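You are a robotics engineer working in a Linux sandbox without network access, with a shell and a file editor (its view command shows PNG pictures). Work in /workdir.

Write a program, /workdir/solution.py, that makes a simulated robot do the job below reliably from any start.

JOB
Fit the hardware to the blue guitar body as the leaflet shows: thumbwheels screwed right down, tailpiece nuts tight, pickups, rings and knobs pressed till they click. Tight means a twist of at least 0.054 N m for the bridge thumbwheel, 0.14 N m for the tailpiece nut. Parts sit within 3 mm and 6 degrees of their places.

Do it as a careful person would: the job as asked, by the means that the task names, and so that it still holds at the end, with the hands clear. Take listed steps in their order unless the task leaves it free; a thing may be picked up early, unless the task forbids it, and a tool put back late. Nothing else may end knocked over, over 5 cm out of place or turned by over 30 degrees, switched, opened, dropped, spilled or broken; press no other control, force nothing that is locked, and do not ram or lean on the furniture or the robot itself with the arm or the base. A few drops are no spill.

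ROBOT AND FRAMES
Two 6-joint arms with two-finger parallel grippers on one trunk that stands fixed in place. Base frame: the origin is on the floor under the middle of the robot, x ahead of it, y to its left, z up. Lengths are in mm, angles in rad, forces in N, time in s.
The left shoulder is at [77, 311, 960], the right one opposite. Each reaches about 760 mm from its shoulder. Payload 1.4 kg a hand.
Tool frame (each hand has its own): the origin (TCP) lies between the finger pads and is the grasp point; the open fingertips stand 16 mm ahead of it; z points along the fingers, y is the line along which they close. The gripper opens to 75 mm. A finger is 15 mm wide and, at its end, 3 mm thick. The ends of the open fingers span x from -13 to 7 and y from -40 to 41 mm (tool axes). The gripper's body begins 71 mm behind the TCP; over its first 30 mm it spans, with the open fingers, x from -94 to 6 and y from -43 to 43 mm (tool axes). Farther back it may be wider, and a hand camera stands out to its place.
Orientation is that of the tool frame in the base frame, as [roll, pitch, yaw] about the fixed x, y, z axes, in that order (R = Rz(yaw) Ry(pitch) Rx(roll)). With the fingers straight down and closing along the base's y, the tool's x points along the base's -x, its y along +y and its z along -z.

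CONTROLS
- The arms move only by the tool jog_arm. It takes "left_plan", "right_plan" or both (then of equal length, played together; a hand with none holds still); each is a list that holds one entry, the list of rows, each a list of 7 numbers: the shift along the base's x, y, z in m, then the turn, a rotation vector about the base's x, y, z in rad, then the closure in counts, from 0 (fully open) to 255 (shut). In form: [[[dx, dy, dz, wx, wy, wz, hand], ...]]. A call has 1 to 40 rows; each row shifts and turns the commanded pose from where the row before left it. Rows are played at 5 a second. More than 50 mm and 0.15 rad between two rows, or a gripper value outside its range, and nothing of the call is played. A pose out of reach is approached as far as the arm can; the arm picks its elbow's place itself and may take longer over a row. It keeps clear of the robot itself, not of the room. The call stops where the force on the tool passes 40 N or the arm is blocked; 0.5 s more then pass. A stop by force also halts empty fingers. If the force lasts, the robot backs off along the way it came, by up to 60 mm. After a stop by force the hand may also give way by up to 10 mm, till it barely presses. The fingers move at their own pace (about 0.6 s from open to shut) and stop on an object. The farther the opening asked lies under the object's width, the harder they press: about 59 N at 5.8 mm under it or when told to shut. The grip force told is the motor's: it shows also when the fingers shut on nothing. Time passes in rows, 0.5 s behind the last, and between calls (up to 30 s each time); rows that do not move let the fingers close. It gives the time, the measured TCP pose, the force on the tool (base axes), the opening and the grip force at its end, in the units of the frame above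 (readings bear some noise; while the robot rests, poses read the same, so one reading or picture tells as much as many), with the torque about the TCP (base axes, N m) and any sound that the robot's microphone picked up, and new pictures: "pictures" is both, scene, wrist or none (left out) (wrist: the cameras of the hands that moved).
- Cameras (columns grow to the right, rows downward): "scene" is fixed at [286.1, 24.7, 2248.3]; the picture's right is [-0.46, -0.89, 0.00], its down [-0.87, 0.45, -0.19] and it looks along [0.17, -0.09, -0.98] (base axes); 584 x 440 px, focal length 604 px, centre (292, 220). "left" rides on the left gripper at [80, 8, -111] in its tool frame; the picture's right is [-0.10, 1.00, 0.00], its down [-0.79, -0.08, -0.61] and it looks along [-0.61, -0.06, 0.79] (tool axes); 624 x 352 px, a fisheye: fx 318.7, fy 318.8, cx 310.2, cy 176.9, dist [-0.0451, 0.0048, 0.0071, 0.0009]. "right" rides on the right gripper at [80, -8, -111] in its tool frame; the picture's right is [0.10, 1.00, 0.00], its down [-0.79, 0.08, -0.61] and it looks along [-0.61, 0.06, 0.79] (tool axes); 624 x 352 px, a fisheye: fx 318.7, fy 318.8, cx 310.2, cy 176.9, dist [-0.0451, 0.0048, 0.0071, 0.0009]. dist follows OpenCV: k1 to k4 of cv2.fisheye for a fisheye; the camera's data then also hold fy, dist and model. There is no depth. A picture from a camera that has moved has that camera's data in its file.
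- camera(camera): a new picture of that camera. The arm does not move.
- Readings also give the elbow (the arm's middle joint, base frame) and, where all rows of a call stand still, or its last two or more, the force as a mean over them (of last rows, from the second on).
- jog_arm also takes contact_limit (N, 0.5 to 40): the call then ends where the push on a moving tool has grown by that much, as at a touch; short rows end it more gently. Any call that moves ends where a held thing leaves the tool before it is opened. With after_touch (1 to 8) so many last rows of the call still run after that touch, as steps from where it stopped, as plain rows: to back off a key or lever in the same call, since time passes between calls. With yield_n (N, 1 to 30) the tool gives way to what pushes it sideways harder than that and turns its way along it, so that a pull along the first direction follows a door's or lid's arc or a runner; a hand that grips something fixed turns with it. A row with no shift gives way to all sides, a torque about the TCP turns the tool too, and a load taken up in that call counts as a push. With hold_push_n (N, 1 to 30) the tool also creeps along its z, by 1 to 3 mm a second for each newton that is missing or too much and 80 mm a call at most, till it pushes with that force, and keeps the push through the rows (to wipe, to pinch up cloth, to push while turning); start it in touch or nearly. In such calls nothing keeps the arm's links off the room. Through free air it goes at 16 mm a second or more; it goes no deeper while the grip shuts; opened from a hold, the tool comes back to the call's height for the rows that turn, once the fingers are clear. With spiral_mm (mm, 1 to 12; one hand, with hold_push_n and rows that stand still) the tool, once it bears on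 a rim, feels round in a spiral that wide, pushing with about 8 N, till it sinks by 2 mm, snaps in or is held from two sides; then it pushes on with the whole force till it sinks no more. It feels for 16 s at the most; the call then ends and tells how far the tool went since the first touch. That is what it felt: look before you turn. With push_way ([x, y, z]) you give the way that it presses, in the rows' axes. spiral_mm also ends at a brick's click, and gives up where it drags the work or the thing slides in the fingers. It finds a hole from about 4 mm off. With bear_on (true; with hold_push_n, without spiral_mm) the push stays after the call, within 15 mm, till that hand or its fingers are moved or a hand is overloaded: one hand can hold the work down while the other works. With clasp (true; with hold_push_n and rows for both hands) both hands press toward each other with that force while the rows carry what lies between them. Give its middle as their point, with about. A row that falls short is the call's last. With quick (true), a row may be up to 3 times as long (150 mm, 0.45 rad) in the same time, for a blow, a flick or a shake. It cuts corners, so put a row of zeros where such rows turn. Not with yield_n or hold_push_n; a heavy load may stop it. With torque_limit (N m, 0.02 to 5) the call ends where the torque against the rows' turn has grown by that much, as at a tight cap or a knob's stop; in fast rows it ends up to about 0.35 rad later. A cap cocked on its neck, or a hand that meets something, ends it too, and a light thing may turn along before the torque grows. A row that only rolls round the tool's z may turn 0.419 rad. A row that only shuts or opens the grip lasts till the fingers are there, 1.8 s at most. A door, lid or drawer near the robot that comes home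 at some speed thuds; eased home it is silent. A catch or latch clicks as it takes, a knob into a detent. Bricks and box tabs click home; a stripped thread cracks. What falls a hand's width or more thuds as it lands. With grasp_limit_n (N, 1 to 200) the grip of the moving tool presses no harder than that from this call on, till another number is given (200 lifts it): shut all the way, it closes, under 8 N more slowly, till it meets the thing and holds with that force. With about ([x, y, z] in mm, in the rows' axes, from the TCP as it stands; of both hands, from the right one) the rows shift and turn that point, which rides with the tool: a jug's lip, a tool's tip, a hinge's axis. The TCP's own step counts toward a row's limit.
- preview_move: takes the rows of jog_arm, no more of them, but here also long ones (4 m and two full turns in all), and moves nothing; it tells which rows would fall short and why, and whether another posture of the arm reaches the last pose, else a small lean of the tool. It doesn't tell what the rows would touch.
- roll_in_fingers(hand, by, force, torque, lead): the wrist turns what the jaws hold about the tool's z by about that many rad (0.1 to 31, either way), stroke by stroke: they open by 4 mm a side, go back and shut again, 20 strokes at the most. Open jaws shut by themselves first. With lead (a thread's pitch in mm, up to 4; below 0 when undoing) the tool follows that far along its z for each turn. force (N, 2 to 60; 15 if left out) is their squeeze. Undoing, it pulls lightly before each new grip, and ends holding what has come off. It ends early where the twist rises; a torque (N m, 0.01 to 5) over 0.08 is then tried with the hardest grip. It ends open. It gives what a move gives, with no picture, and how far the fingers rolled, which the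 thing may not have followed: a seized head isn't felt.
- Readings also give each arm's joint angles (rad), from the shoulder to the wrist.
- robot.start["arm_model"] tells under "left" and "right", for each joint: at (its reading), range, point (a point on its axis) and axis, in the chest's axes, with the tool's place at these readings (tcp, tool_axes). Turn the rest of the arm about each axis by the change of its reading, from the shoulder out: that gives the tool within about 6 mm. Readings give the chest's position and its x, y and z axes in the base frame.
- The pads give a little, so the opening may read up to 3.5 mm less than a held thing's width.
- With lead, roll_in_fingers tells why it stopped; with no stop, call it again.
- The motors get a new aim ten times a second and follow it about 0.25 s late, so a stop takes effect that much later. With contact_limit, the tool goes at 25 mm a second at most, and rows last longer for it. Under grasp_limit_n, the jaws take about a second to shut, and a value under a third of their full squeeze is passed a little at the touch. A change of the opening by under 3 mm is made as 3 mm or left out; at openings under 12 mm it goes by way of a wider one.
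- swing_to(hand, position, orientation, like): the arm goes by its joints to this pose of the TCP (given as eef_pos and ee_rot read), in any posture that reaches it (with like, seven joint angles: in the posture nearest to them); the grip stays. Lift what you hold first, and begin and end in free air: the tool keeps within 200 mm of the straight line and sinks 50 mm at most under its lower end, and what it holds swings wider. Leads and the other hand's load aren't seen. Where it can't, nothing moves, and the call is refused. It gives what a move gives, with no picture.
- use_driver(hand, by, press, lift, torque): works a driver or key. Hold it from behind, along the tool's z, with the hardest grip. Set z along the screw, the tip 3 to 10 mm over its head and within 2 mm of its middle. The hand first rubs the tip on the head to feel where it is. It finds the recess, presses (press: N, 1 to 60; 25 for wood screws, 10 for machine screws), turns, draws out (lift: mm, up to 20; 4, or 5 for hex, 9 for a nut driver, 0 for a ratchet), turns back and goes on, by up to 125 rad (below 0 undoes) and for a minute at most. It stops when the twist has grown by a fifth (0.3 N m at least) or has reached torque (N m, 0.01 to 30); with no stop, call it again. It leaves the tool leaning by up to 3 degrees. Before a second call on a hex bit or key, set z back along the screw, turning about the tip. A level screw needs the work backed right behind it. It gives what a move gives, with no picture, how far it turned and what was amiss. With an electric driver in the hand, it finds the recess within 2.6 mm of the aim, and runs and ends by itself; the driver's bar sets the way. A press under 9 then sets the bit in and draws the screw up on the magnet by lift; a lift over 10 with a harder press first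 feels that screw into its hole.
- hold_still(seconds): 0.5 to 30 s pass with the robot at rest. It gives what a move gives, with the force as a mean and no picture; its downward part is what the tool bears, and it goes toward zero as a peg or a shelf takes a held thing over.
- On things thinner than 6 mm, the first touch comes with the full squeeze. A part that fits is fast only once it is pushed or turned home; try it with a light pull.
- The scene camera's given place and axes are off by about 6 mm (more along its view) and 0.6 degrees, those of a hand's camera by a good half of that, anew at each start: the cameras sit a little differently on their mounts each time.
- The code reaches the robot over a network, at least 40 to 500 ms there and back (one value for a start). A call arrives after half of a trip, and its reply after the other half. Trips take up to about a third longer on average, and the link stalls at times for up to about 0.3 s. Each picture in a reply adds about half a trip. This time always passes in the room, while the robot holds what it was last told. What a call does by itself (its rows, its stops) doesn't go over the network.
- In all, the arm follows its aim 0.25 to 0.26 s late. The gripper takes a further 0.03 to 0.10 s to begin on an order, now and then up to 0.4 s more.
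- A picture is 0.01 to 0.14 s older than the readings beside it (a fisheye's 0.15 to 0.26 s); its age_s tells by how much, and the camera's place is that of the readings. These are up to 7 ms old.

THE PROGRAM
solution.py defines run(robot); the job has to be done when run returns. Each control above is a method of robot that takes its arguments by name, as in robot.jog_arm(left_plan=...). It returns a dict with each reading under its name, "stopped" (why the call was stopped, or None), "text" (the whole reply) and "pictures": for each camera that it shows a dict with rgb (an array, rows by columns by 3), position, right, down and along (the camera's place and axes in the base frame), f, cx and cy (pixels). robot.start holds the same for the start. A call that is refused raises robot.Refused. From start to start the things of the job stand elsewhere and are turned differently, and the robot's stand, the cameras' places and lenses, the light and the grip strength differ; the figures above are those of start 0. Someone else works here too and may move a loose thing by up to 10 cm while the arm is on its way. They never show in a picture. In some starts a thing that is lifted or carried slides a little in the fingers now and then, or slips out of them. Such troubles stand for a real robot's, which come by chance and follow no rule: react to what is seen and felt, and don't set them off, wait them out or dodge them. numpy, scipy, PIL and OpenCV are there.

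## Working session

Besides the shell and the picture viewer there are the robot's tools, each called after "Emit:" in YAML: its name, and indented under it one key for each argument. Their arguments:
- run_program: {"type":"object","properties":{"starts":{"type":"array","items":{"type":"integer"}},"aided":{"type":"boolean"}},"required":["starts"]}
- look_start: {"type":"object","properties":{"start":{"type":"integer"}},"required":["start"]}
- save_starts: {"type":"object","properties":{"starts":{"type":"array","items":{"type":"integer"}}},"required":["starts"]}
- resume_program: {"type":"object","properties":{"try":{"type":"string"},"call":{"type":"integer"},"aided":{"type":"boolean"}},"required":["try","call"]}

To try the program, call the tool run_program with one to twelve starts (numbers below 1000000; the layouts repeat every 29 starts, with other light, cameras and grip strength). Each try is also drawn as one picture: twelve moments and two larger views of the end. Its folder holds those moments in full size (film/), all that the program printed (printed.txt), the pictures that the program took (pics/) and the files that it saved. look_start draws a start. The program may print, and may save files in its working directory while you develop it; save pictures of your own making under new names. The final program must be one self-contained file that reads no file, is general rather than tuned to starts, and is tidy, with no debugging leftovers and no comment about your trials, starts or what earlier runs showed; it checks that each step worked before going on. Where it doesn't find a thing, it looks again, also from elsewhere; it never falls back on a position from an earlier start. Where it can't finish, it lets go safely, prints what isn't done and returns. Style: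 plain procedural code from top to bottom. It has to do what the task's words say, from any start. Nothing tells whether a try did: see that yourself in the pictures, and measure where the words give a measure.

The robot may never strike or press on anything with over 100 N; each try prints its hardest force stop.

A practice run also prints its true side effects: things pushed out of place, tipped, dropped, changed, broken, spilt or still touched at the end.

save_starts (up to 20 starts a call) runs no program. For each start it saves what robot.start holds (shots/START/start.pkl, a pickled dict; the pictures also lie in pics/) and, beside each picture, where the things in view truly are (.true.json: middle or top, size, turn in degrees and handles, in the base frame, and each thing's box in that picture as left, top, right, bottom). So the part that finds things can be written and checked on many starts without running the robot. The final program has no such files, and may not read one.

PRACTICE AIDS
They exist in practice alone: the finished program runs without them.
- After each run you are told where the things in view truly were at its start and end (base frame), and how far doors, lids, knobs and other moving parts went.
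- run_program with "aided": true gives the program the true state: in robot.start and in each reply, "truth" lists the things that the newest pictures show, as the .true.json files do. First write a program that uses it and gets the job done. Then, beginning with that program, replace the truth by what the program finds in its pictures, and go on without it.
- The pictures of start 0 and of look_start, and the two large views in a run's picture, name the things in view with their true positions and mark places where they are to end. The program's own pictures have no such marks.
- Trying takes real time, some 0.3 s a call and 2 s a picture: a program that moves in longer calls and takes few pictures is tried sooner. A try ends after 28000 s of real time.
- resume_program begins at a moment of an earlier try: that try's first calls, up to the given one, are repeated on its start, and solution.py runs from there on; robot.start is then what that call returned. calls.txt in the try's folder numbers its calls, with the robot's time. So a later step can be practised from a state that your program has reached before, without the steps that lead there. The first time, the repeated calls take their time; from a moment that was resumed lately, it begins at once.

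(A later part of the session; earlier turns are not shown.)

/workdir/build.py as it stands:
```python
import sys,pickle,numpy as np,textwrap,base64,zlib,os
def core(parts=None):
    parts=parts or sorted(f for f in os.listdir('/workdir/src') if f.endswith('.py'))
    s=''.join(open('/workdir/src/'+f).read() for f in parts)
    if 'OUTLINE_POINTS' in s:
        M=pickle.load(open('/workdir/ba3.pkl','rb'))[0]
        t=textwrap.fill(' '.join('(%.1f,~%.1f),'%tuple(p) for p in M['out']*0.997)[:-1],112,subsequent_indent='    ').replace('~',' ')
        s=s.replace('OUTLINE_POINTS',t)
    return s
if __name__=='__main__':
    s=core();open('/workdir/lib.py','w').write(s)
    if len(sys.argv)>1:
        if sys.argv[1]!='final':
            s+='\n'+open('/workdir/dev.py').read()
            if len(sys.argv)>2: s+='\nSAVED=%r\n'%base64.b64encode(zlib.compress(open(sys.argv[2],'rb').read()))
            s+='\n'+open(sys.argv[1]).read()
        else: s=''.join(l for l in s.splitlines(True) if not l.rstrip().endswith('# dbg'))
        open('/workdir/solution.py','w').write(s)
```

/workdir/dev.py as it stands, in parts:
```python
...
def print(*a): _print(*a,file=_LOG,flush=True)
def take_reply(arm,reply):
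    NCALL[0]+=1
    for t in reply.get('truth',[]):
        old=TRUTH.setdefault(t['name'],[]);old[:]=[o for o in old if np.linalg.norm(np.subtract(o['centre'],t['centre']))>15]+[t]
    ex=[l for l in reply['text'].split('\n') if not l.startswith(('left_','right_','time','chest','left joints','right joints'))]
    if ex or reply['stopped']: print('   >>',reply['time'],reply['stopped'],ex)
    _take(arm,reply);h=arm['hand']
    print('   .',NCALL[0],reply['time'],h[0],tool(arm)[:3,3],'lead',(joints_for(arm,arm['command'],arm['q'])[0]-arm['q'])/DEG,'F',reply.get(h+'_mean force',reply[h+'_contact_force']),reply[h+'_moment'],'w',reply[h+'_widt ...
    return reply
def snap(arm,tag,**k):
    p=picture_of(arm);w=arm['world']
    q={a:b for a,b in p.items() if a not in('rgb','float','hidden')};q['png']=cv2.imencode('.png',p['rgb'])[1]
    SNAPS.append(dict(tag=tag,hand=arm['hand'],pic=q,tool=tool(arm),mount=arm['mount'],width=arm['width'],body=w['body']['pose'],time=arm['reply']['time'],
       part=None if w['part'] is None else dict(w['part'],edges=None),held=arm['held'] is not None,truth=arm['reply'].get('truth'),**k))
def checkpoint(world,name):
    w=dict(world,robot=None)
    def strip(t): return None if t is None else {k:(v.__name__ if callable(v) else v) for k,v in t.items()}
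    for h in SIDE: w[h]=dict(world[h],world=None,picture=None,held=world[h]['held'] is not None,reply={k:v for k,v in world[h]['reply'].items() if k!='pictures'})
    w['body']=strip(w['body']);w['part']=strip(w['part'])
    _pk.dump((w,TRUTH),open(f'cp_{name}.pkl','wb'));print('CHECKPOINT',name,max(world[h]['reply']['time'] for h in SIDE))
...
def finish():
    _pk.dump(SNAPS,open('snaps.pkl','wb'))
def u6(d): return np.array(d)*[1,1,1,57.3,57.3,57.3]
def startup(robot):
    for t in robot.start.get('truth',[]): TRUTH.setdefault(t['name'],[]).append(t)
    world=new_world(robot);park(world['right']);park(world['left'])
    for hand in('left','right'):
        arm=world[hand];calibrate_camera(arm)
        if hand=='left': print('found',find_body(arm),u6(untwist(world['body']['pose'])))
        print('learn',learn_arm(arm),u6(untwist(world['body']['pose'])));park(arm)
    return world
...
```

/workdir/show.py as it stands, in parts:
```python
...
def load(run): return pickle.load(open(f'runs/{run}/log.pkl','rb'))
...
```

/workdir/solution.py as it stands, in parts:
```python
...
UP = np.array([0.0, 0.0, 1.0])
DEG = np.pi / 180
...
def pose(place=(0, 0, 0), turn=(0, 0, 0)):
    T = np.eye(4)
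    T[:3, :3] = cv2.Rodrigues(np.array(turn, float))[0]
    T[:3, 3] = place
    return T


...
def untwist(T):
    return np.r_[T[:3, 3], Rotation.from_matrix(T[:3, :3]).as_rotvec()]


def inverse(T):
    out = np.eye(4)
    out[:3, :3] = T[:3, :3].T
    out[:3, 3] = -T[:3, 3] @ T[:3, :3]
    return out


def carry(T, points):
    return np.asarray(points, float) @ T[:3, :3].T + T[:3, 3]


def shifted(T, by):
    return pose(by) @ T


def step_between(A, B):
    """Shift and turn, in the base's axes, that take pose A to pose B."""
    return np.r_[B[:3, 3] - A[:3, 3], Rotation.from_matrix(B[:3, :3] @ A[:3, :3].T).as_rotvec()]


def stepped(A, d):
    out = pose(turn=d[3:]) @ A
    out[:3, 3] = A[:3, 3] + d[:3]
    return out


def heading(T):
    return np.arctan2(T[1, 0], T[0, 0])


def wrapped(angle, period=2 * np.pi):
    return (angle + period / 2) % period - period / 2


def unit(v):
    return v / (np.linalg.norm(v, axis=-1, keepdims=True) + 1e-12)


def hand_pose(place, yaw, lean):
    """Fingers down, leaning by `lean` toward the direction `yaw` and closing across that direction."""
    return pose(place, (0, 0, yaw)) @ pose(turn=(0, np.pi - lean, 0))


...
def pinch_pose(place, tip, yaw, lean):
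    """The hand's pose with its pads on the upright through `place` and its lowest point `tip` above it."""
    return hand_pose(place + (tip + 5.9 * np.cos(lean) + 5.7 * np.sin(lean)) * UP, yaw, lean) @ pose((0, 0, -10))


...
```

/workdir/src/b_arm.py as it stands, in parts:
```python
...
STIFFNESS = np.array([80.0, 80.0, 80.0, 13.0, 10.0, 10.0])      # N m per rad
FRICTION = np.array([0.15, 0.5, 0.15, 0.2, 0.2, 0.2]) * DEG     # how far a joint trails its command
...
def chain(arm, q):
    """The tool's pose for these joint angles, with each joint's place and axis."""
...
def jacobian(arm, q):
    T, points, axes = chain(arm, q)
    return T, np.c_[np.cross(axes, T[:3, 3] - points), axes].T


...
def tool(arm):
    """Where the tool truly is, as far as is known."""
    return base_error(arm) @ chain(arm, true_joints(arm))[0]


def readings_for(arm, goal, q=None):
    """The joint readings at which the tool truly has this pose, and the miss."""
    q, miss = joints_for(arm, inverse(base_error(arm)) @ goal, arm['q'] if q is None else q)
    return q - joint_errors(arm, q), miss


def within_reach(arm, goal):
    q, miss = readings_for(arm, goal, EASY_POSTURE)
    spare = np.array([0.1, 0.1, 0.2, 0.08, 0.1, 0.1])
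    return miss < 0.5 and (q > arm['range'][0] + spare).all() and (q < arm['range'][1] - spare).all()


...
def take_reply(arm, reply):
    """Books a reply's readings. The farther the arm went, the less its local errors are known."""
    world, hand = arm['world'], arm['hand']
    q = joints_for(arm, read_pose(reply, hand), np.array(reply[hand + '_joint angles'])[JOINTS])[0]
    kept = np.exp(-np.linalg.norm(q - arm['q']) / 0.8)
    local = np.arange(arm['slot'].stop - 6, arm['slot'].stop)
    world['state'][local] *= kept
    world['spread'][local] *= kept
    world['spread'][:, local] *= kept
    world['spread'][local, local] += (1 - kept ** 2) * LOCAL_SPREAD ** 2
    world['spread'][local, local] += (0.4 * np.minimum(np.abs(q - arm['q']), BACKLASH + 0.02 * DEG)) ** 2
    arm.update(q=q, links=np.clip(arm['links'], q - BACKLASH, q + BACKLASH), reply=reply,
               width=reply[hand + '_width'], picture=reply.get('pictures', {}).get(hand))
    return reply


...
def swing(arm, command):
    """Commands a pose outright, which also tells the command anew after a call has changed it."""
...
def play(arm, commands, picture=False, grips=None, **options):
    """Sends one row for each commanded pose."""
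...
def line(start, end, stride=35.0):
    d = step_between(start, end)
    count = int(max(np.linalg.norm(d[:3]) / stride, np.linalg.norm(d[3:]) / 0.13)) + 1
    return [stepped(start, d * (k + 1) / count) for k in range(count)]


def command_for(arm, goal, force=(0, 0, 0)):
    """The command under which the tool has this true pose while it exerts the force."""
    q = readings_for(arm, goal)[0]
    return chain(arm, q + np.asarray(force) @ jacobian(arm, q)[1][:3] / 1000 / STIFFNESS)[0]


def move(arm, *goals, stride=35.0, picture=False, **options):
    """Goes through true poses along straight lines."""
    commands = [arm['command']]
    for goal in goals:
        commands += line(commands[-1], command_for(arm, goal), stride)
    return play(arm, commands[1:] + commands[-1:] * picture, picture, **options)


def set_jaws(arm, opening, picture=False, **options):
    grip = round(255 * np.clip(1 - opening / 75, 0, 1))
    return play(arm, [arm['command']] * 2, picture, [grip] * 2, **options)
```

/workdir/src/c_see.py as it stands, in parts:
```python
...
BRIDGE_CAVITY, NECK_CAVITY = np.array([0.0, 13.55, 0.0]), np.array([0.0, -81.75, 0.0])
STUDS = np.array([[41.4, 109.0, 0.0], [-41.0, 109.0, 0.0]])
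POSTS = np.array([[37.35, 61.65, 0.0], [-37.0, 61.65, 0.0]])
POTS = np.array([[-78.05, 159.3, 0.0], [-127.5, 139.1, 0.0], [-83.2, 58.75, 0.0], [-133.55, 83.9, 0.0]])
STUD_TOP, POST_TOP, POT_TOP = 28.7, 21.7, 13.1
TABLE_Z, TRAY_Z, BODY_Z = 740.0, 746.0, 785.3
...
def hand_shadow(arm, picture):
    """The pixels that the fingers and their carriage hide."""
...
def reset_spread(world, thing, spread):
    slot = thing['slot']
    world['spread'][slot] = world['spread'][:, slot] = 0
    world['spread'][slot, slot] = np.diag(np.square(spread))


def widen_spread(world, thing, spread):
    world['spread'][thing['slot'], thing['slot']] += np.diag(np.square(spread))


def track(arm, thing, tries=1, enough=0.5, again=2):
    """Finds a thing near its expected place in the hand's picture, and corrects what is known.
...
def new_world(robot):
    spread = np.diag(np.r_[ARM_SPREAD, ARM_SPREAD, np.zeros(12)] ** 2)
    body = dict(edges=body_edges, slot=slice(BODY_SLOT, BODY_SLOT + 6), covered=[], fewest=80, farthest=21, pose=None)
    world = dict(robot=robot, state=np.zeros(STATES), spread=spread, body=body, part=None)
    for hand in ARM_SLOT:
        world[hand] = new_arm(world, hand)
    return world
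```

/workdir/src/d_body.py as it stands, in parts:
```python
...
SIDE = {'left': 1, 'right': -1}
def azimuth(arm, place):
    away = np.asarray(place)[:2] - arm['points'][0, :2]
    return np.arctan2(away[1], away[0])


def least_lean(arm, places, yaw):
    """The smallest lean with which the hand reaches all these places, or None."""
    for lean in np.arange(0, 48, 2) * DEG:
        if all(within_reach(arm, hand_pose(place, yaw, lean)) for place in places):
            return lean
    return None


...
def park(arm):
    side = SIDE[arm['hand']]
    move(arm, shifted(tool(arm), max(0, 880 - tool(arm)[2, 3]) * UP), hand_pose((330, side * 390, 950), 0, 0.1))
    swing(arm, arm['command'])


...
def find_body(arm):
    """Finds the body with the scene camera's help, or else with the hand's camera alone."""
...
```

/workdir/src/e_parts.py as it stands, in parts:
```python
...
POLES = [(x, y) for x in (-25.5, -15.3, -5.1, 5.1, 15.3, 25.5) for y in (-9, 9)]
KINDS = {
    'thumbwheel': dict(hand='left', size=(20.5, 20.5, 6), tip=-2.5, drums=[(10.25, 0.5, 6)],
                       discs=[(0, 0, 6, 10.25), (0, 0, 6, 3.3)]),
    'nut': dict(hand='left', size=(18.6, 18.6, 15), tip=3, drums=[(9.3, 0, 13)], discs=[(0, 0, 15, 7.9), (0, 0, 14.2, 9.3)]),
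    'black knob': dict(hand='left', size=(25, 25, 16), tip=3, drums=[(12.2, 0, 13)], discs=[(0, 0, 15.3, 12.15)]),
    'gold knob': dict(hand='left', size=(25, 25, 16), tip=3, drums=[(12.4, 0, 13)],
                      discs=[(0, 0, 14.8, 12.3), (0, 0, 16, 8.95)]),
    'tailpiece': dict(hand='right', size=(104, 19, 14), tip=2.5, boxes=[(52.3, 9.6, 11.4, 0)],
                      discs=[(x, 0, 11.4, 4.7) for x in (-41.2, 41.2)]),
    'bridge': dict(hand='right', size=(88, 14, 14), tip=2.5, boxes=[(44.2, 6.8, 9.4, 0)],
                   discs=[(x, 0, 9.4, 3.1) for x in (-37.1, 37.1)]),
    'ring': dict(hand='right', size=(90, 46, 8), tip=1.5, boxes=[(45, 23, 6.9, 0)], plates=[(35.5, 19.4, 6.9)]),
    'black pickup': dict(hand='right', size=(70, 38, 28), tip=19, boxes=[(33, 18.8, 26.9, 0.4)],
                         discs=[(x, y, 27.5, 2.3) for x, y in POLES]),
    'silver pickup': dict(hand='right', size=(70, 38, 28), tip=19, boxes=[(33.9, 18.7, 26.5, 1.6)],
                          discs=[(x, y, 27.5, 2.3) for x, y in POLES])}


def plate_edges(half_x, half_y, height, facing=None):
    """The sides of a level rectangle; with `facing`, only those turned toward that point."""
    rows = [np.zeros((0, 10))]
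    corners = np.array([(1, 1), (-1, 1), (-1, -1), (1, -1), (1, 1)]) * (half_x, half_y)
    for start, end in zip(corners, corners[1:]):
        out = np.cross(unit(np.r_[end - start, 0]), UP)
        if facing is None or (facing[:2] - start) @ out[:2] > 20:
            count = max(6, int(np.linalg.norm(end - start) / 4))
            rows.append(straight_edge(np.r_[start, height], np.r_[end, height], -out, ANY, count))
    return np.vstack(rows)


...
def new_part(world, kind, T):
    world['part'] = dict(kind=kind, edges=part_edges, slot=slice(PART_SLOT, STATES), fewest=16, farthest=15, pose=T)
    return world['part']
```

```bash
cd /workdir; cp -r src src_old1; python3 - <<'E'
s=open('src/e_parts.py').read()
a=s.index("KINDS = {");b=s.index("def plate_edges")
s=s[:a]+'''KINDS = {
    'thumbwheel': dict(hand='left', width=20.5, top=6, tip=-2.5, mouth=POST_TOP, rest=5.0, home=2.7, twist=0.054,
                       drums=[(10.25, 0.5, 6)], discs=[(0, 0, 6, 10.25), (0, 0, 6, 3.3)]),
    'nut': dict(hand='left', width=18.6, top=15, tip=7, mouth=STUD_TOP, rest=25.0, home=17.5, twist=0.14,
                drums=[(9.3, 0, 13)], discs=[(0, 0, 15, 7.9), (0, 0, 14.2, 9.3)]),
    'black knob': dict(hand='left', width=24.5, top=16, tip=7, mouth=POT_TOP, rest=3.0, home=1.8, spot=(0, 0, 16),
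                       drums=[(12.2, 0, 13)], discs=[(0, 0, 15.3, 12.15)]),
    'gold knob': dict(hand='left', width=24.5, top=16, tip=7, mouth=POT_TOP, rest=3.0, home=1.8, spot=(0, 0, 16),
                      drums=[(12.4, 0, 13)], discs=[(0, 0, 14.8, 12.3), (0, 0, 16, 8.95)]),
    'tailpiece': dict(hand='right', width=19.2, top=14, tip=2.5, mouth=STUD_TOP, rest=4.0, home=4.0,
                      boxes=[(52.3, 9.6, 11.4, 0)], discs=[(x, 0, 11.4, 4.7) for x in (-41.2, 41.2)]),
    'bridge': dict(hand='right', width=13.6, top=14, tip=2.5, mouth=POST_TOP, rest=8.7, home=8.7,
                   boxes=[(44.2, 6.8, 9.4, 0)], discs=[(x, 0, 9.4, 3.1) for x in (-37.1, 37.1)]),
    'ring': dict(hand='right', width=46, top=8, tip=1.5, mouth=11.5, rest=1.2, home=0, spot=(40.5, 0, 7),
                 boxes=[(45, 23, 6.9, 0)], plates=[(35.5, 19.4, 6.9)]),
    'black pickup': dict(hand='right', width=38, top=28, tip=17, mouth=0, rest=-15.3, home=-16.5, spot=(0, 0, 27.5),
                         boxes=[(33, 18.8, 26.9, 0.4)], discs=[(x, y, 27.5, 2.3) for x, y in POLES]),
    'silver pickup': dict(hand='right', width=38, top=28, tip=17, mouth=0, rest=-15.3, home=-16.5, spot=(0, 0, 27.5),
                          boxes=[(33.9, 18.7, 26.5, 1.6)], discs=[(x, y, 27.5, 2.3) for x, y in POLES])}


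'''+s[b:]
open('src/e_parts.py','w').write(s)
s=open('src/b_arm.py').read()
s=s.replace("""    arm.update(q=q, links=""","""    world['clicks'] += any(sound in reply['text'].partition('heard:')[2] for sound in ('snap', 'click'))
    arm.update(q=q, links=""")
a=s.index("def set_jaws")
s=s[:a]+'''def rise(arm, height=865):
    """Goes straight up into free air, where a command that was lost can be told anew."""
    if tool(arm)[2, 3] < height - 5:
        move(arm, shifted(tool(arm), (height - tool(arm)[2, 3]) * UP))
    if not arm['synced']:
        swing(arm, arm['command'])


def closure(opening):
    return round(255 * np.clip(1 - opening / 75, 0, 1))


def set_jaws(arm, opening, picture=False, **options):
    return play(arm, [arm['command']] * 2, picture, [closure(opening)] * 2, **options)
'''
open('src/b_arm.py','w').write(s)
s=open('src/c_see.py').read()
s=s.replace("body=body, part=None)","body=body, part=None, clicks=0)")
open('src/c_see.py','w').write(s)
s=open('src/d_body.py').read()
s=s.replace("""    side = SIDE[arm['hand']]
    move(arm, shifted(tool(arm), max(0, 880 - tool(arm)[2, 3]) * UP), hand_pose((330, side * 390, 950), 0, 0.1))
    swing(arm, arm['command'])
""","""    rise(arm, 880)
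    move(arm, hand_pose((330, SIDE[arm['hand']] * 390, 950), 0, 0.1))
    swing(arm, arm['command'])
""")
s=s.replace('''def least_lean(arm, places, yaw):
    """The smallest lean with which the hand reaches all these places, or None."""
    for lean in np.arange(0, 48, 2) * DEG:
        if all(within_reach(arm, hand_pose(place, yaw, lean)) for place in places):
            return lean
    return None
''','''def pinch_pose(place, tip, yaw, lean, roll=0.0):
    """The hand's pose with its pads on the upright through `place` and its lowest point `tip` above it."""
    pads = place + (tip + 5.9 * np.cos(lean) + 5.7 * np.sin(lean)) * UP
    return pose(pads, yaw * UP) @ pose(turn=(roll, 0, 0)) @ hand_pose((0, 0, 0), 0, lean) @ pose((0, 0, -10))


def least_lean(arm, place, tips, yaw, lowest=0.0, roll=0.0):
    """The smallest lean with which the hand reaches these heights over a place, or None."""
    for lean in np.arange(lowest, 48 * DEG, 2 * DEG):
        if all(within_reach(arm, pinch_pose(place, tip, yaw, lean, roll)) for tip in tips):
            return lean
    return None
''')
open('src/d_body.py','w').write(s)
E
cat > src/f_work.py <<'E'


# ---------------------------------------------------------------- guided moves

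def seek(arm, thing, spreads, enough):
    """Tracks a thing, allowing in turn for ever larger moves of it. Gives the share of matched edges."""
    world = arm['world']
    for spread, tries in spreads:
        known = world['spread'].copy()
        widen_spread(world, thing, spread)
        share = track(arm, thing, tries, enough)
        if share:
            return share
        world['spread'] = known
    return 0


def look(arm, doubt=0.1):
    """Corrects what is known of the arm and the body by the hand's picture."""
    spreads = [(np.array([1, 1, 0, 0, 0, 0.006]) * mm, tries) for mm, tries in ((doubt, 4), (doubt + 3, 10), (doubt + 10, 25))]
    return seek(arm, arm['world']['body'], spreads, 0.62)


def on_body(world, place):
    return carry(world['body']['pose'], place)


def go_and_look(arm, goal):
    """Goes to the pose that `goal()` gives and sees the body from there; if it is gone, finds it anew."""
    for _ in range(3):
        aimed = goal()
        move(arm, aimed, picture=True)
        if not look(arm):
            print('BODY LOST')  # dbg
            snap(arm, 'lost')  # dbg
            rise(arm)
            find_body(arm)
        elif np.linalg.norm(goal()[:3, 3] - aimed[:3, 3]) < 15:
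            return True
    return False


def push_on(arm):
    return arm['reply'][arm['hand'] + '_contact_force'][2]


def glide(arm, goal, stride=12.0, picture=False, trim=0):
    """Goes to a true pose, with each joint's command led ahead by what its friction holds back."""
    q = readings_for(arm, goal)[0]
    commands = line(arm['command'], chain(arm, q + trim + FRICTION * np.tanh((q - arm['q']) / (0.4 * DEG)))[0], stride)
    play(arm, commands + commands[-1:] * picture, picture)
    return q - arm['q']


def settle(arm, goal, tolerance, tries=6):
    """Glides to a true pose till the miss forward, sideways and upward is within the tolerance. Gives the miss."""
    trim = np.zeros(6)
    for attempt in range(tries):
        trim += 0.5 * (attempt > 0) * glide(arm, goal, trim=trim)
        miss = step_between(tool(arm), goal)[:3] @ pose(turn=heading(goal) * UP)[:3, :3]
        print('      settle', miss)  # dbg
        if (np.abs(miss) < tolerance).all() or (miss[2] < -3 and push_on(arm) > 4):
            break
    return miss


def loaded(arm, shift, force):
    """The present command, changed so that the tool shifts and then exerts the force."""
    here = tool(arm)
    return stepped(arm['command'], step_between(command_for(arm, here), command_for(arm, shifted(here, shift), force)))


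def pull_body(arm, shift):
    """Slides the body over the table by its near stud, which also turns it."""
    world, body = arm['world'], arm['world']['body']
    yaw = azimuth(arm, on_body(world, STUDS[1]))
    lean = least_lean(arm, on_body(world, STUDS[1]), (8, 45), yaw, 25 * DEG)
    if lean is None or not go_and_look(arm, lambda: hand_pose(on_body(world, STUDS[1] + 54 * UP), yaw, lean)):
        return
    set_jaws(arm, 30)
    stud, middle = on_body(world, STUDS[1] + 24 * UP), body['pose'][:3, 3]
    settle(arm, hand_pose(stud, yaw, lean), (2.5, 2.5, 2))
    set_jaws(arm, 0, grasp_limit_n=200)
    body['pose'] = pose(middle + shift, np.cross(stud - middle, shift)[2] / 205 ** 2 * UP) @ pose(-middle) @ body['pose']
    way = on_body(world, STUDS[1] + 24 * UP) - stud
    play(arm, [command_for(arm, hand_pose(stud + share * way, yaw + 0.2 * share, lean), unit(shift) * min(10, 30 * share))
               for share in np.arange(1, 13) / 12])
    move(arm, tool(arm))
    set_jaws(arm, 30)
    move(arm, shifted(tool(arm), 35 * UP), picture=True)
    if not look(arm, 8):
        rise(arm)
        find_body(arm)


# ---------------------------------------------------------------- taking a part

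def see_part(arm, slip=0.2):
    """Tracks the part in work, which may have slid. Gives its share of matched edges."""
    free = np.array([1, 0.05, 1, 0.002, 0.04, 0.002]) if arm['held'] else np.array([1, 1, 0, 0, 0, 0.01])
    share = seek(arm, arm['world']['part'], [(free * slip, 4), (free * (slip + 3), 16)], 0.42)
    snap(arm, 'part %.2f' % share)  # dbg
    return share


def is_round(kind):
    return 'drums' in KINDS[kind]


def holds(arm):
    return arm['held'] is not None and abs(arm['width'] + 0.8 - KINDS[arm['held']['kind']]['width']) < 2.2


def placing_yaw(arm, kind, place):
    toward = azimuth(arm, on_body(arm['world'], place))
    return toward if is_round(kind) else toward + wrapped(heading(arm['world']['body']['pose']) - toward, np.pi)


def grasps_for(arm, part, place):
    """The hand's yaw, lean and roll that serve both to take the part and to fit it, the best first."""
    kind, foot = KINDS[part['kind']], part['pose'][:3, 3]
    heights = np.array([kind['rest'], kind['mouth'] + 25]) + kind['tip']
    lowest = least_lean(arm, on_body(arm['world'], place), heights, placing_yaw(arm, part['kind'], place))
    toward, grasps = azimuth(arm, foot), []
    yaws = np.arange(-90, 91, 30) * DEG if is_round(part['kind']) else heading(part['pose']) + np.array([0, np.pi])
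    for yaw in wrapped(yaws) if lowest is not None else []:
        for roll in np.arange(0, 25, 5) * DEG * np.sign(toward - yaw):
            lean = least_lean(arm, foot, (kind['tip'], kind['tip'] + 45), yaw, lowest, roll)
            if lean is not None:
                cost = lean + 4 * abs(roll) + 0.2 * abs(yaw - toward) + 2 * crowding(part, yaw)
                grasps.append((cost, yaw, lean, roll))
                break
    return [grasp[1:] for grasp in sorted(grasps)]


def take(arm, part, yaw, lean, roll):
    """Picks the part up. Tells whether it is in the hand."""
    world, kind = arm['world'], KINDS[part['kind']]

    def grasp(height):
        turn = yaw if is_round(part['kind']) else yaw + wrapped(heading(part['pose']) - yaw, np.pi)
        tip = max(kind['tip'], part['floor'] + 1.5 - part['pose'][2, 3])
        return pinch_pose(part['pose'][:3, 3], tip + height, turn, lean, roll)

    arm['grip'] = closure(kind['width'] + 24)
    for height in (55, kind['top'] - kind['tip'] + 10):
        move(arm, grasp(height), picture=True)
        look(arm)
        if not see_part(arm):
            return False
    arm['grip'] = closure(kind['width'] + 12)
    settle(arm, grasp(height - 3), (2, 1.2, 3))
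    if settle(arm, grasp(0), (1.5, 1.2, 1.2))[2] < -2.5:
        print('BLOCKED')  # dbg
        return False
    look(arm)
    if not see_part(arm):
        return False
    set_jaws(arm, 0, picture=True, grasp_limit_n=45)
    T = inverse(tool(arm)) @ part['pose']
    print('grip', arm['width'], u6(untwist(T))[:3])  # dbg
    up = unit(T[:3, 2] * (1, 0, 1))
    T[:3, :3], T[1, 3] = np.c_[np.cross((0, 1, 0), up), (0, 1, 0), up], 0
    part['pose'], arm['held'] = T, part
    reset_spread(world, part, (0.8, 0.2, 0.5, 0.004, 0.01, 0.004))
    if not holds(arm):
        return False
    see_part(arm)
    move(arm, shifted(tool(arm), 25 * UP), stride=8)
    rise(arm)
    return holds(arm)


def let_go(arm):
    """Eases the arm, opens the fingers a little and draws them up."""
    move(arm, tool(arm))
    set_jaws(arm, max(arm['width'] + 11, 20))
    arm['held'] = arm['world']['part'] = None
    move(arm, shifted(tool(arm), 35 * UP), picture=True)


# ---------------------------------------------------------------- fitting a part

def aim(arm, seat, offset):
    """The tool's pose that holds the part at this offset from a pose on the body."""
    return arm['world']['body']['pose'] @ seat @ pose(offset) @ inverse(arm['held']['pose'])


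def off_seat(arm, seat):
    return untwist(inverse(arm['world']['body']['pose'] @ seat) @ tool(arm) @ arm['held']['pose'])


def thread_on(arm, place):
    """Sets the held part over its pins or into its hole by touching down, and feeling about if it stays on top."""
    world, kind = arm['world'], KINDS[arm['held']['kind']]
    mouth, deep = kind['mouth'], max(kind['mouth'] - 6, (kind['mouth'] + kind['rest']) / 2 + 0.7)
    yaw = placing_yaw(arm, arm['held']['kind'], place)
    seat = pose(place, (yaw - heading(world['body']['pose'])) * UP)
    forward = np.array([np.cos(yaw), np.sin(yaw), 0])
    if not go_and_look(arm, lambda: aim(arm, seat, (0, 0, max(mouth + 22, 32)))):
        return False
    see_part(arm, 1)
    for attempt, sideways in enumerate((0, 0, 0.8, -0.8, 0, 1.5, -1.5, 0.4, -0.4, 2.2, -2.2, 0)):
        glide(arm, aim(arm, seat, (0, sideways, mouth + 7)), picture=True)
        if not (holds(arm) and look(arm) and see_part(arm)):
            print('NOT SEEN', holds(arm))  # dbg
            return False
        settle(arm, aim(arm, seat, (0, sideways, mouth + 4.5)), (1.0, 0.6, 2.0))
        print('before', u6(off_seat(arm, seat)))  # dbg
        down = (mouth - 3 - off_seat(arm, seat)[2]) * UP
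        touch, bear = loaded(arm, down, 0 * UP), loaded(arm, down, -4 * UP)
        play(arm, line(arm['command'], touch, 3) + line(touch, bear, 4))
        print('touch', u6(off_seat(arm, seat)))  # dbg
        if off_seat(arm, seat)[2] > deep:
            stops = [shifted(bear, along * forward) for along in (0, -5, 6, 0)]
            play(arm, [command for start, end in zip(stops, stops[1:]) for command in line(start, end, 1.5)])
        look(arm)
        seen = see_part(arm, 0.5)
        print('peck', round(seen, 2), u6(off_seat(arm, seat)), u6(untwist(arm['held']['pose'])), tr(arm))  # dbg
        if off_seat(arm, seat)[2] < deep and holds(arm):
            print('ON', attempt)  # dbg
            for _ in range(2):
                if off_seat(arm, seat)[2] > kind['rest'] + 2:
                    play(arm, line(arm['command'], command_for(arm, aim(arm, seat, kind['rest'] * UP), -4 * UP), 4))
            print('down', u6(off_seat(arm, seat)))  # dbg
            return True
        play(arm, line(arm['command'], command_for(arm, tool(arm)), 8))
    return False


def height_on_body(arm, kind, place, expected):
    """How high a part stands at this place of the body, or None if it is not seen level there."""
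    world = arm['world']
    look(arm)
    part = new_part(world, kind, world['body']['pose'] @ pose(place + expected * UP))
    reset_spread(world, part, (0.6, 0.6, 1.5, 0.005, 0.01, 0.01))
    share = track(arm, part, 8, 0.4)
    off = untwist(inverse(world['body']['pose'] @ pose(place)) @ part['pose'])
    print('SEATED', kind, round(share, 2), u6(off), tr(arm, kind))  # dbg
    snap(arm, 'seated %.2f' % share)  # dbg
    world['part'] = None
    return off[2] if share and np.linalg.norm(off[:2]) < 3 else None


def stroke_plan(arm, pin, tip):
    """The lean and the half sweep of the longest stroke that the hand can make about an upright pin."""
    toward = azimuth(arm, pin)
    for half in np.arange(1.8, 0.2, -0.15):
        leans = [least_lean(arm, pin, (tip, tip + 15), toward + side * half) for side in (1, -1)]
        if None not in leans and max(leans) <= (1.85 - half) * 0.5:
            if all(within_reach(arm, pinch_pose(pin, tip, toward + share * half, max(leans))) for share in (-1, 0, 1)):
                return toward, max(leans), half
    return None


def screw_down(arm, kind, place):
    """Turns the part clockwise, stroke by stroke, till two grips in a row have met more than the twist asked."""
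    world, hand, kind = arm['world'], arm['hand'], KINDS[kind]
    tip, opening = max(kind['tip'] - 1, -0.5), kind['width'] + 12
    plan = stroke_plan(arm, on_body(world, place), kind['rest'] + tip)
    if plan is None:
        return False
    toward, lean, half = plan
    print('PLAN', lean / DEG, half)  # dbg
    turned, firm, arm['grip'] = 0.0, 0, closure(opening)

    def grasp(share, lift=0.0):
        height = max(kind['rest'] - kind['pitch'] * turned / (2 * np.pi), kind['home'])
        return pinch_pose(on_body(world, place), height + tip + lift, toward + share * half, lean)

    def sweep(start, end):
        return [command_for(arm, grasp(share)) for share in np.linspace(start, end, int(abs(end - start) * half / 0.14) + 2)[1:]]

    if not go_and_look(arm, lambda: grasp(1, 28)):
        return False
    while turned < 2 * np.pi * (kind['rest'] - kind['home']) / kind['pitch'] + 12:
        settle(arm, grasp(1), (1.8, 1.8, 1.3), 4)
        set_jaws(arm, 0, grasp_limit_n=kind['squeeze'])
        if abs(arm['width'] + 0.8 - kind['width']) > 2.2:
            print('NO GRIP', arm['width'])  # dbg
            return False
        reply = play(arm, sweep(1, -1), torque_limit=0.14)
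        share = wrapped(heading(tool(arm)) + np.pi - toward) / half
        turned += max((1 - share) * half, 0.3)
        print('STROKE', arm['width'], 'turned %.2f' % (turned / 6.283), reply[hand + '_moment'], reply[hand + '_contact_force'], reply['time'])  # dbg
        twists = [0]
        if reply['stopped']:
            twists = []
            for _ in range(3):
                reply = play(arm, [arm['command'] @ pose(turn=0.035 * UP)] * 3)
                twists.append(-np.dot(reply[hand + '_moment'], tool(arm)[:3, 2]))
            print('TIGHT', np.array(twists), reply[hand + '_moment'], tr(arm, again=True))  # dbg
        firm = firm + 1 if np.mean(twists[-2:]) > kind['twist'] + 0.09 else 0
        set_jaws(arm, opening)
        if firm == 2:
            return True
        play(arm, line(arm['command'], command_for(arm, grasp(share))) + sweep(share, 1))
    return False


def press_home(arm, kind, place):
    """Presses on the part with the shut fingertips, harder and harder, till it clicks."""
    world, spot = arm['world'], place + KINDS[kind]['spot'] + KINDS[kind]['rest'] * UP
    yaw, clicks = placing_yaw(arm, kind, place), world['clicks']
    lean = least_lean(arm, on_body(world, spot), (0, 20), yaw, 14 * DEG)
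    if lean is None:
        return False

    def touch(height):
        return hand_pose(on_body(world, spot + height * UP), yaw, lean) @ pose((-5.3, 0, -16))

    arm['grip'] = closure(0)
    if not go_and_look(arm, lambda: touch(22)):
        return False
    settle(arm, touch(4), (1.5, 1.5, 2))
    most = min(30, 0.185 / np.abs(jacobian(arm, arm['q'])[1][2] / 1000 / STIFFNESS).max())
    down = touch(-2)[:3, 3] - tool(arm)[:3, 3]
    commands = [loaded(arm, down[2] * UP, -force * UP) for force in (0, 0.4 * most, 0.6 * most, 0.8 * most, most)]
    play(arm, line(arm['command'], commands[0], 3))
    for command in commands[1:]:
        reply = play(arm, line(arm['command'], command, 6) + [command])
        print('PUSH', round(most), round(lean / DEG), push_on(arm), u6(step_between(touch(0), tool(arm))), tr(arm, kind, True))  # dbg
        if world['clicks'] > clicks or reply['stopped'] or push_on(arm) < 5:
            break
    if not reply['stopped'] and push_on(arm) > 5:
        play(arm, line(arm['command'], commands[0], 12))
    arm['synced'] = False
    move(arm, shifted(tool(arm), 30 * UP))
    return world['clicks'] > clicks
E
python3 - <<'E'
s=open('/workdir/src/e_parts.py').read()
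s=s.replace("home=2.7, twist=0.054,\n                       drums","home=2.7, twist=0.054,\n                       pitch=0.8, squeeze=40, drums").replace("home=17.5, twist=0.14,\n                drums","home=17.5, twist=0.14,\n                pitch=1.25, squeeze=200, drums")
open('/workdir/src/e_parts.py','w').write(s)
E
cat >> dev.py <<'E'
TN={'thumbwheel':'bridge thumbwheel','nut':'tailpiece nut','gold knob':'gold volume knob','black knob':'black tone knob','tailpiece':'stop tailpiece','bridge':'saddle bridge','ring':'pickup ring','black pickup':'black bridge pickup','silver pickup':'silver neck pickup'}
def tr(arm,kind=None,again=False):
    if 'truth' not in arm['world']['robot'].start: return ''
    p=picture_of(arm) if not again else None
    T=arm['world']['robot'].camera(camera=arm['hand']).get('truth',[]) if again else arm['reply'].get('truth') or arm.get('truth',[])
    L=sorted([t for t in T if t['name'] in TN.values() and (kind is None or t['name']==TN[kind])],key=lambda t:np.linalg.norm(t['centre']-carry(inverse(arm['world'].get('gauge',np.eye(4))),tool(arm)[:3,3])))
    return [(t['centre'],t['yaw'],t['tilt'],t['foot_top_z']) for t in L[:1]]
def picture_of(arm):
    if arm['picture'] is None:
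        r=arm['world']['robot'].camera(camera=arm['hand']);arm['picture']=r['pictures'][arm['hand']];arm['reply']=dict(arm['reply'],truth=r.get('truth'))
    if 'hidden' not in arm['picture']: arm['picture']['hidden']=hand_shadow(arm,arm['picture'])
    return arm['picture']
def set_gauge(world):
    if 'blue guitar body' in TRUTH:
        b=TRUTH['blue guitar body'][-1]
        world['gauge']=world['body']['pose']@inverse(pose((b['centre'][0]+.1,b['centre'][1]+1.4,BODY_Z),(b['yaw']+90)*DEG*UP))
E
sed -i "s/if not l.startswith(('left_',/if not l.startswith(('stops so far','left_',/" dev.py
cat > ex13.py <<'E'
VIEWS=[(350,345,860,0.1),(500,345,860,0.25),(350,450,860,0.1),(490,450,860,0.3)]
def view(arm,k):
    x,y,z,l=VIEWS[k];rise(arm);arm['grip']=0
    move(arm,hand_pose((x,arm['world']['y0']+y*SIDE[arm['hand']],z),0,l),picture=True);s=look(arm);snap(arm,'over',gauge=arm['world']['gauge'],view=k,share=s,y0=arm['world']['y0'])
def crowding(part,yaw):
    return abs(np.cos(yaw))*0.3*(part['floor']<743 and part['pose'][0,3]<520) + 0.3*(part['floor']<743 and yaw<-0.1)
def find_part(arm,kind):
    world=arm['world']
    for k in (range(4) if kind not in('thumbwheel','nut','black pickup','silver pickup') else (1,3,0,2)):
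        view(arm,k)
        L=[t for t in arm['reply']['truth'] if t['name']==TN[kind] and t['foot_top_z'][0]<760]
        if L:
            t=L[0];p=carry(world['gauge'],t['centre']);p[2]=t['foot_top_z'][0]
            part=new_part(world,kind,pose(p,(t['yaw']+90)*DEG*UP*(not is_round(kind))));part['floor']=min(p[2],746);reset_spread(world,part,(4,4,1,0.002,0.002,1e-4 if is_round(kind) else 0.03));return part
def fit(world,kind,place):
    arm=world[KINDS[kind]['hand']];clicks=world['clicks']
    for attempt in range(4):
        part=find_part(arm,kind)
        if part is None: return False
        G=grasps_for(arm,part,place);print('FETCH',kind,part['pose'][:3,3],np.array(G[:2])/DEG,arm['reply']['time'])
        if not G: return False
        if not take(arm,part,*G[attempt//2%len(G)]): print('TAKE FAILED');let_go(arm);continue
        if thread_on(arm,place): break
        print('FAILED',kind)
        if holds(arm): rise(arm);return 'stop'
        let_go(arm)
    else: return False
    let_go(arm);K=KINDS[kind]
    if kind in('thumbwheel','tailpiece','nut'): pass
    world['body']['covered']+={'tailpiece':list(STUDS),'bridge':list(POSTS),'thumbwheel':[]}.get(kind,[place])
    height_on_body(arm,kind,place,K['rest'])
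    ok=True
    if 'twist' in K: ok=screw_down(arm,kind,place);let_go(arm);height_on_body(arm,kind,place,K['home'])
    if 'spot' in K: ok=world['clicks']>clicks or press_home(arm,kind,place);arm['grip']=closure(50);move(arm,shifted(tool(arm),10*UP),picture=True);height_on_body(arm,kind,place,K['home'])
    return ok
JOBS=[('tailpiece', STUDS.mean(0)), ('thumbwheel', POSTS[0]), ('thumbwheel', POSTS[1]), ('bridge', POSTS.mean(0)), ('nut', STUDS[0]), ('nut', STUDS[1]), ('black pickup', BRIDGE_CAVITY), ('silver pickup', NECK_CAVITY), ('ring', BRIDGE_CAVITY), ('ring', NECK_CAVITY), ('black knob', POTS[0]),('black knob', POTS[1]),('gold knob', POTS[2]),('gold knob', POTS[3])]
def run(robot):
    try:
        world=startup(robot);set_gauge(world);body=world['body'];world['y0']=body['pose'][1,3];x0=body['pose'][0,3]
        arm=world['left'];goal=body['pose'][:3,3]+(-185,-3,0)
        for k in(3,2,1): pull_body(arm,(goal-body['pose'][:3,3])*(1,1,0)/k);print('pull',u6(untwist(body['pose'])))
        for h in SIDE:
            for k in range(4): view(world[h],k)
            park(world[h])
        checkpoint(world,'near');last=None
        b=[t for t in TRUTH['saddle bridge']][0]['centre'];pick=int(b[0]+b[1])
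        J=JOBS[:2]+JOBS[4:5] if pick%2==0 else JOBS[6:10]+JOBS[10:11]+JOBS[12:13]
        for n,(kind,place) in enumerate(J):
            h=KINDS[kind]['hand']
            if last and last!=h: park(world[last])
            last=h;r=fit(world,kind,place);print('DONE',kind,r);checkpoint(world,'s%d'%n)
            if r=='stop': break
        park(world[last])
    except Exception: _tb.print_exc();print(_tb.format_exc())
    finally: finish()
E
python3 build.py ex13.py; python3 -m pyflakes solution.py 2>/dev/null | head; python3 - <<'E'
import json
for s in range(29):
    b=[t for t in json.load(open(f'/workdir/shots/{s}/pics/000_scene.true.json'))['things'] if t['name']=='saddle bridge'][0]['centre'];print(s,'SP'[int(b[0]+b[1])%2],end='; ')
E
```

```text
0 P; 1 S; 2 S; 3 P; 4 S; 5 P; 6 P; 7 S; 8 S; 9 P; 10 S; 11 P; 12 S; 13 S; 14 P; 15 P; 16 P; 17 P; 18 P; 19 P; 20 S; 21 S; 22 S; 23 S; 24 P; 25 P; 26 S; 27 S; 28 S; 
```

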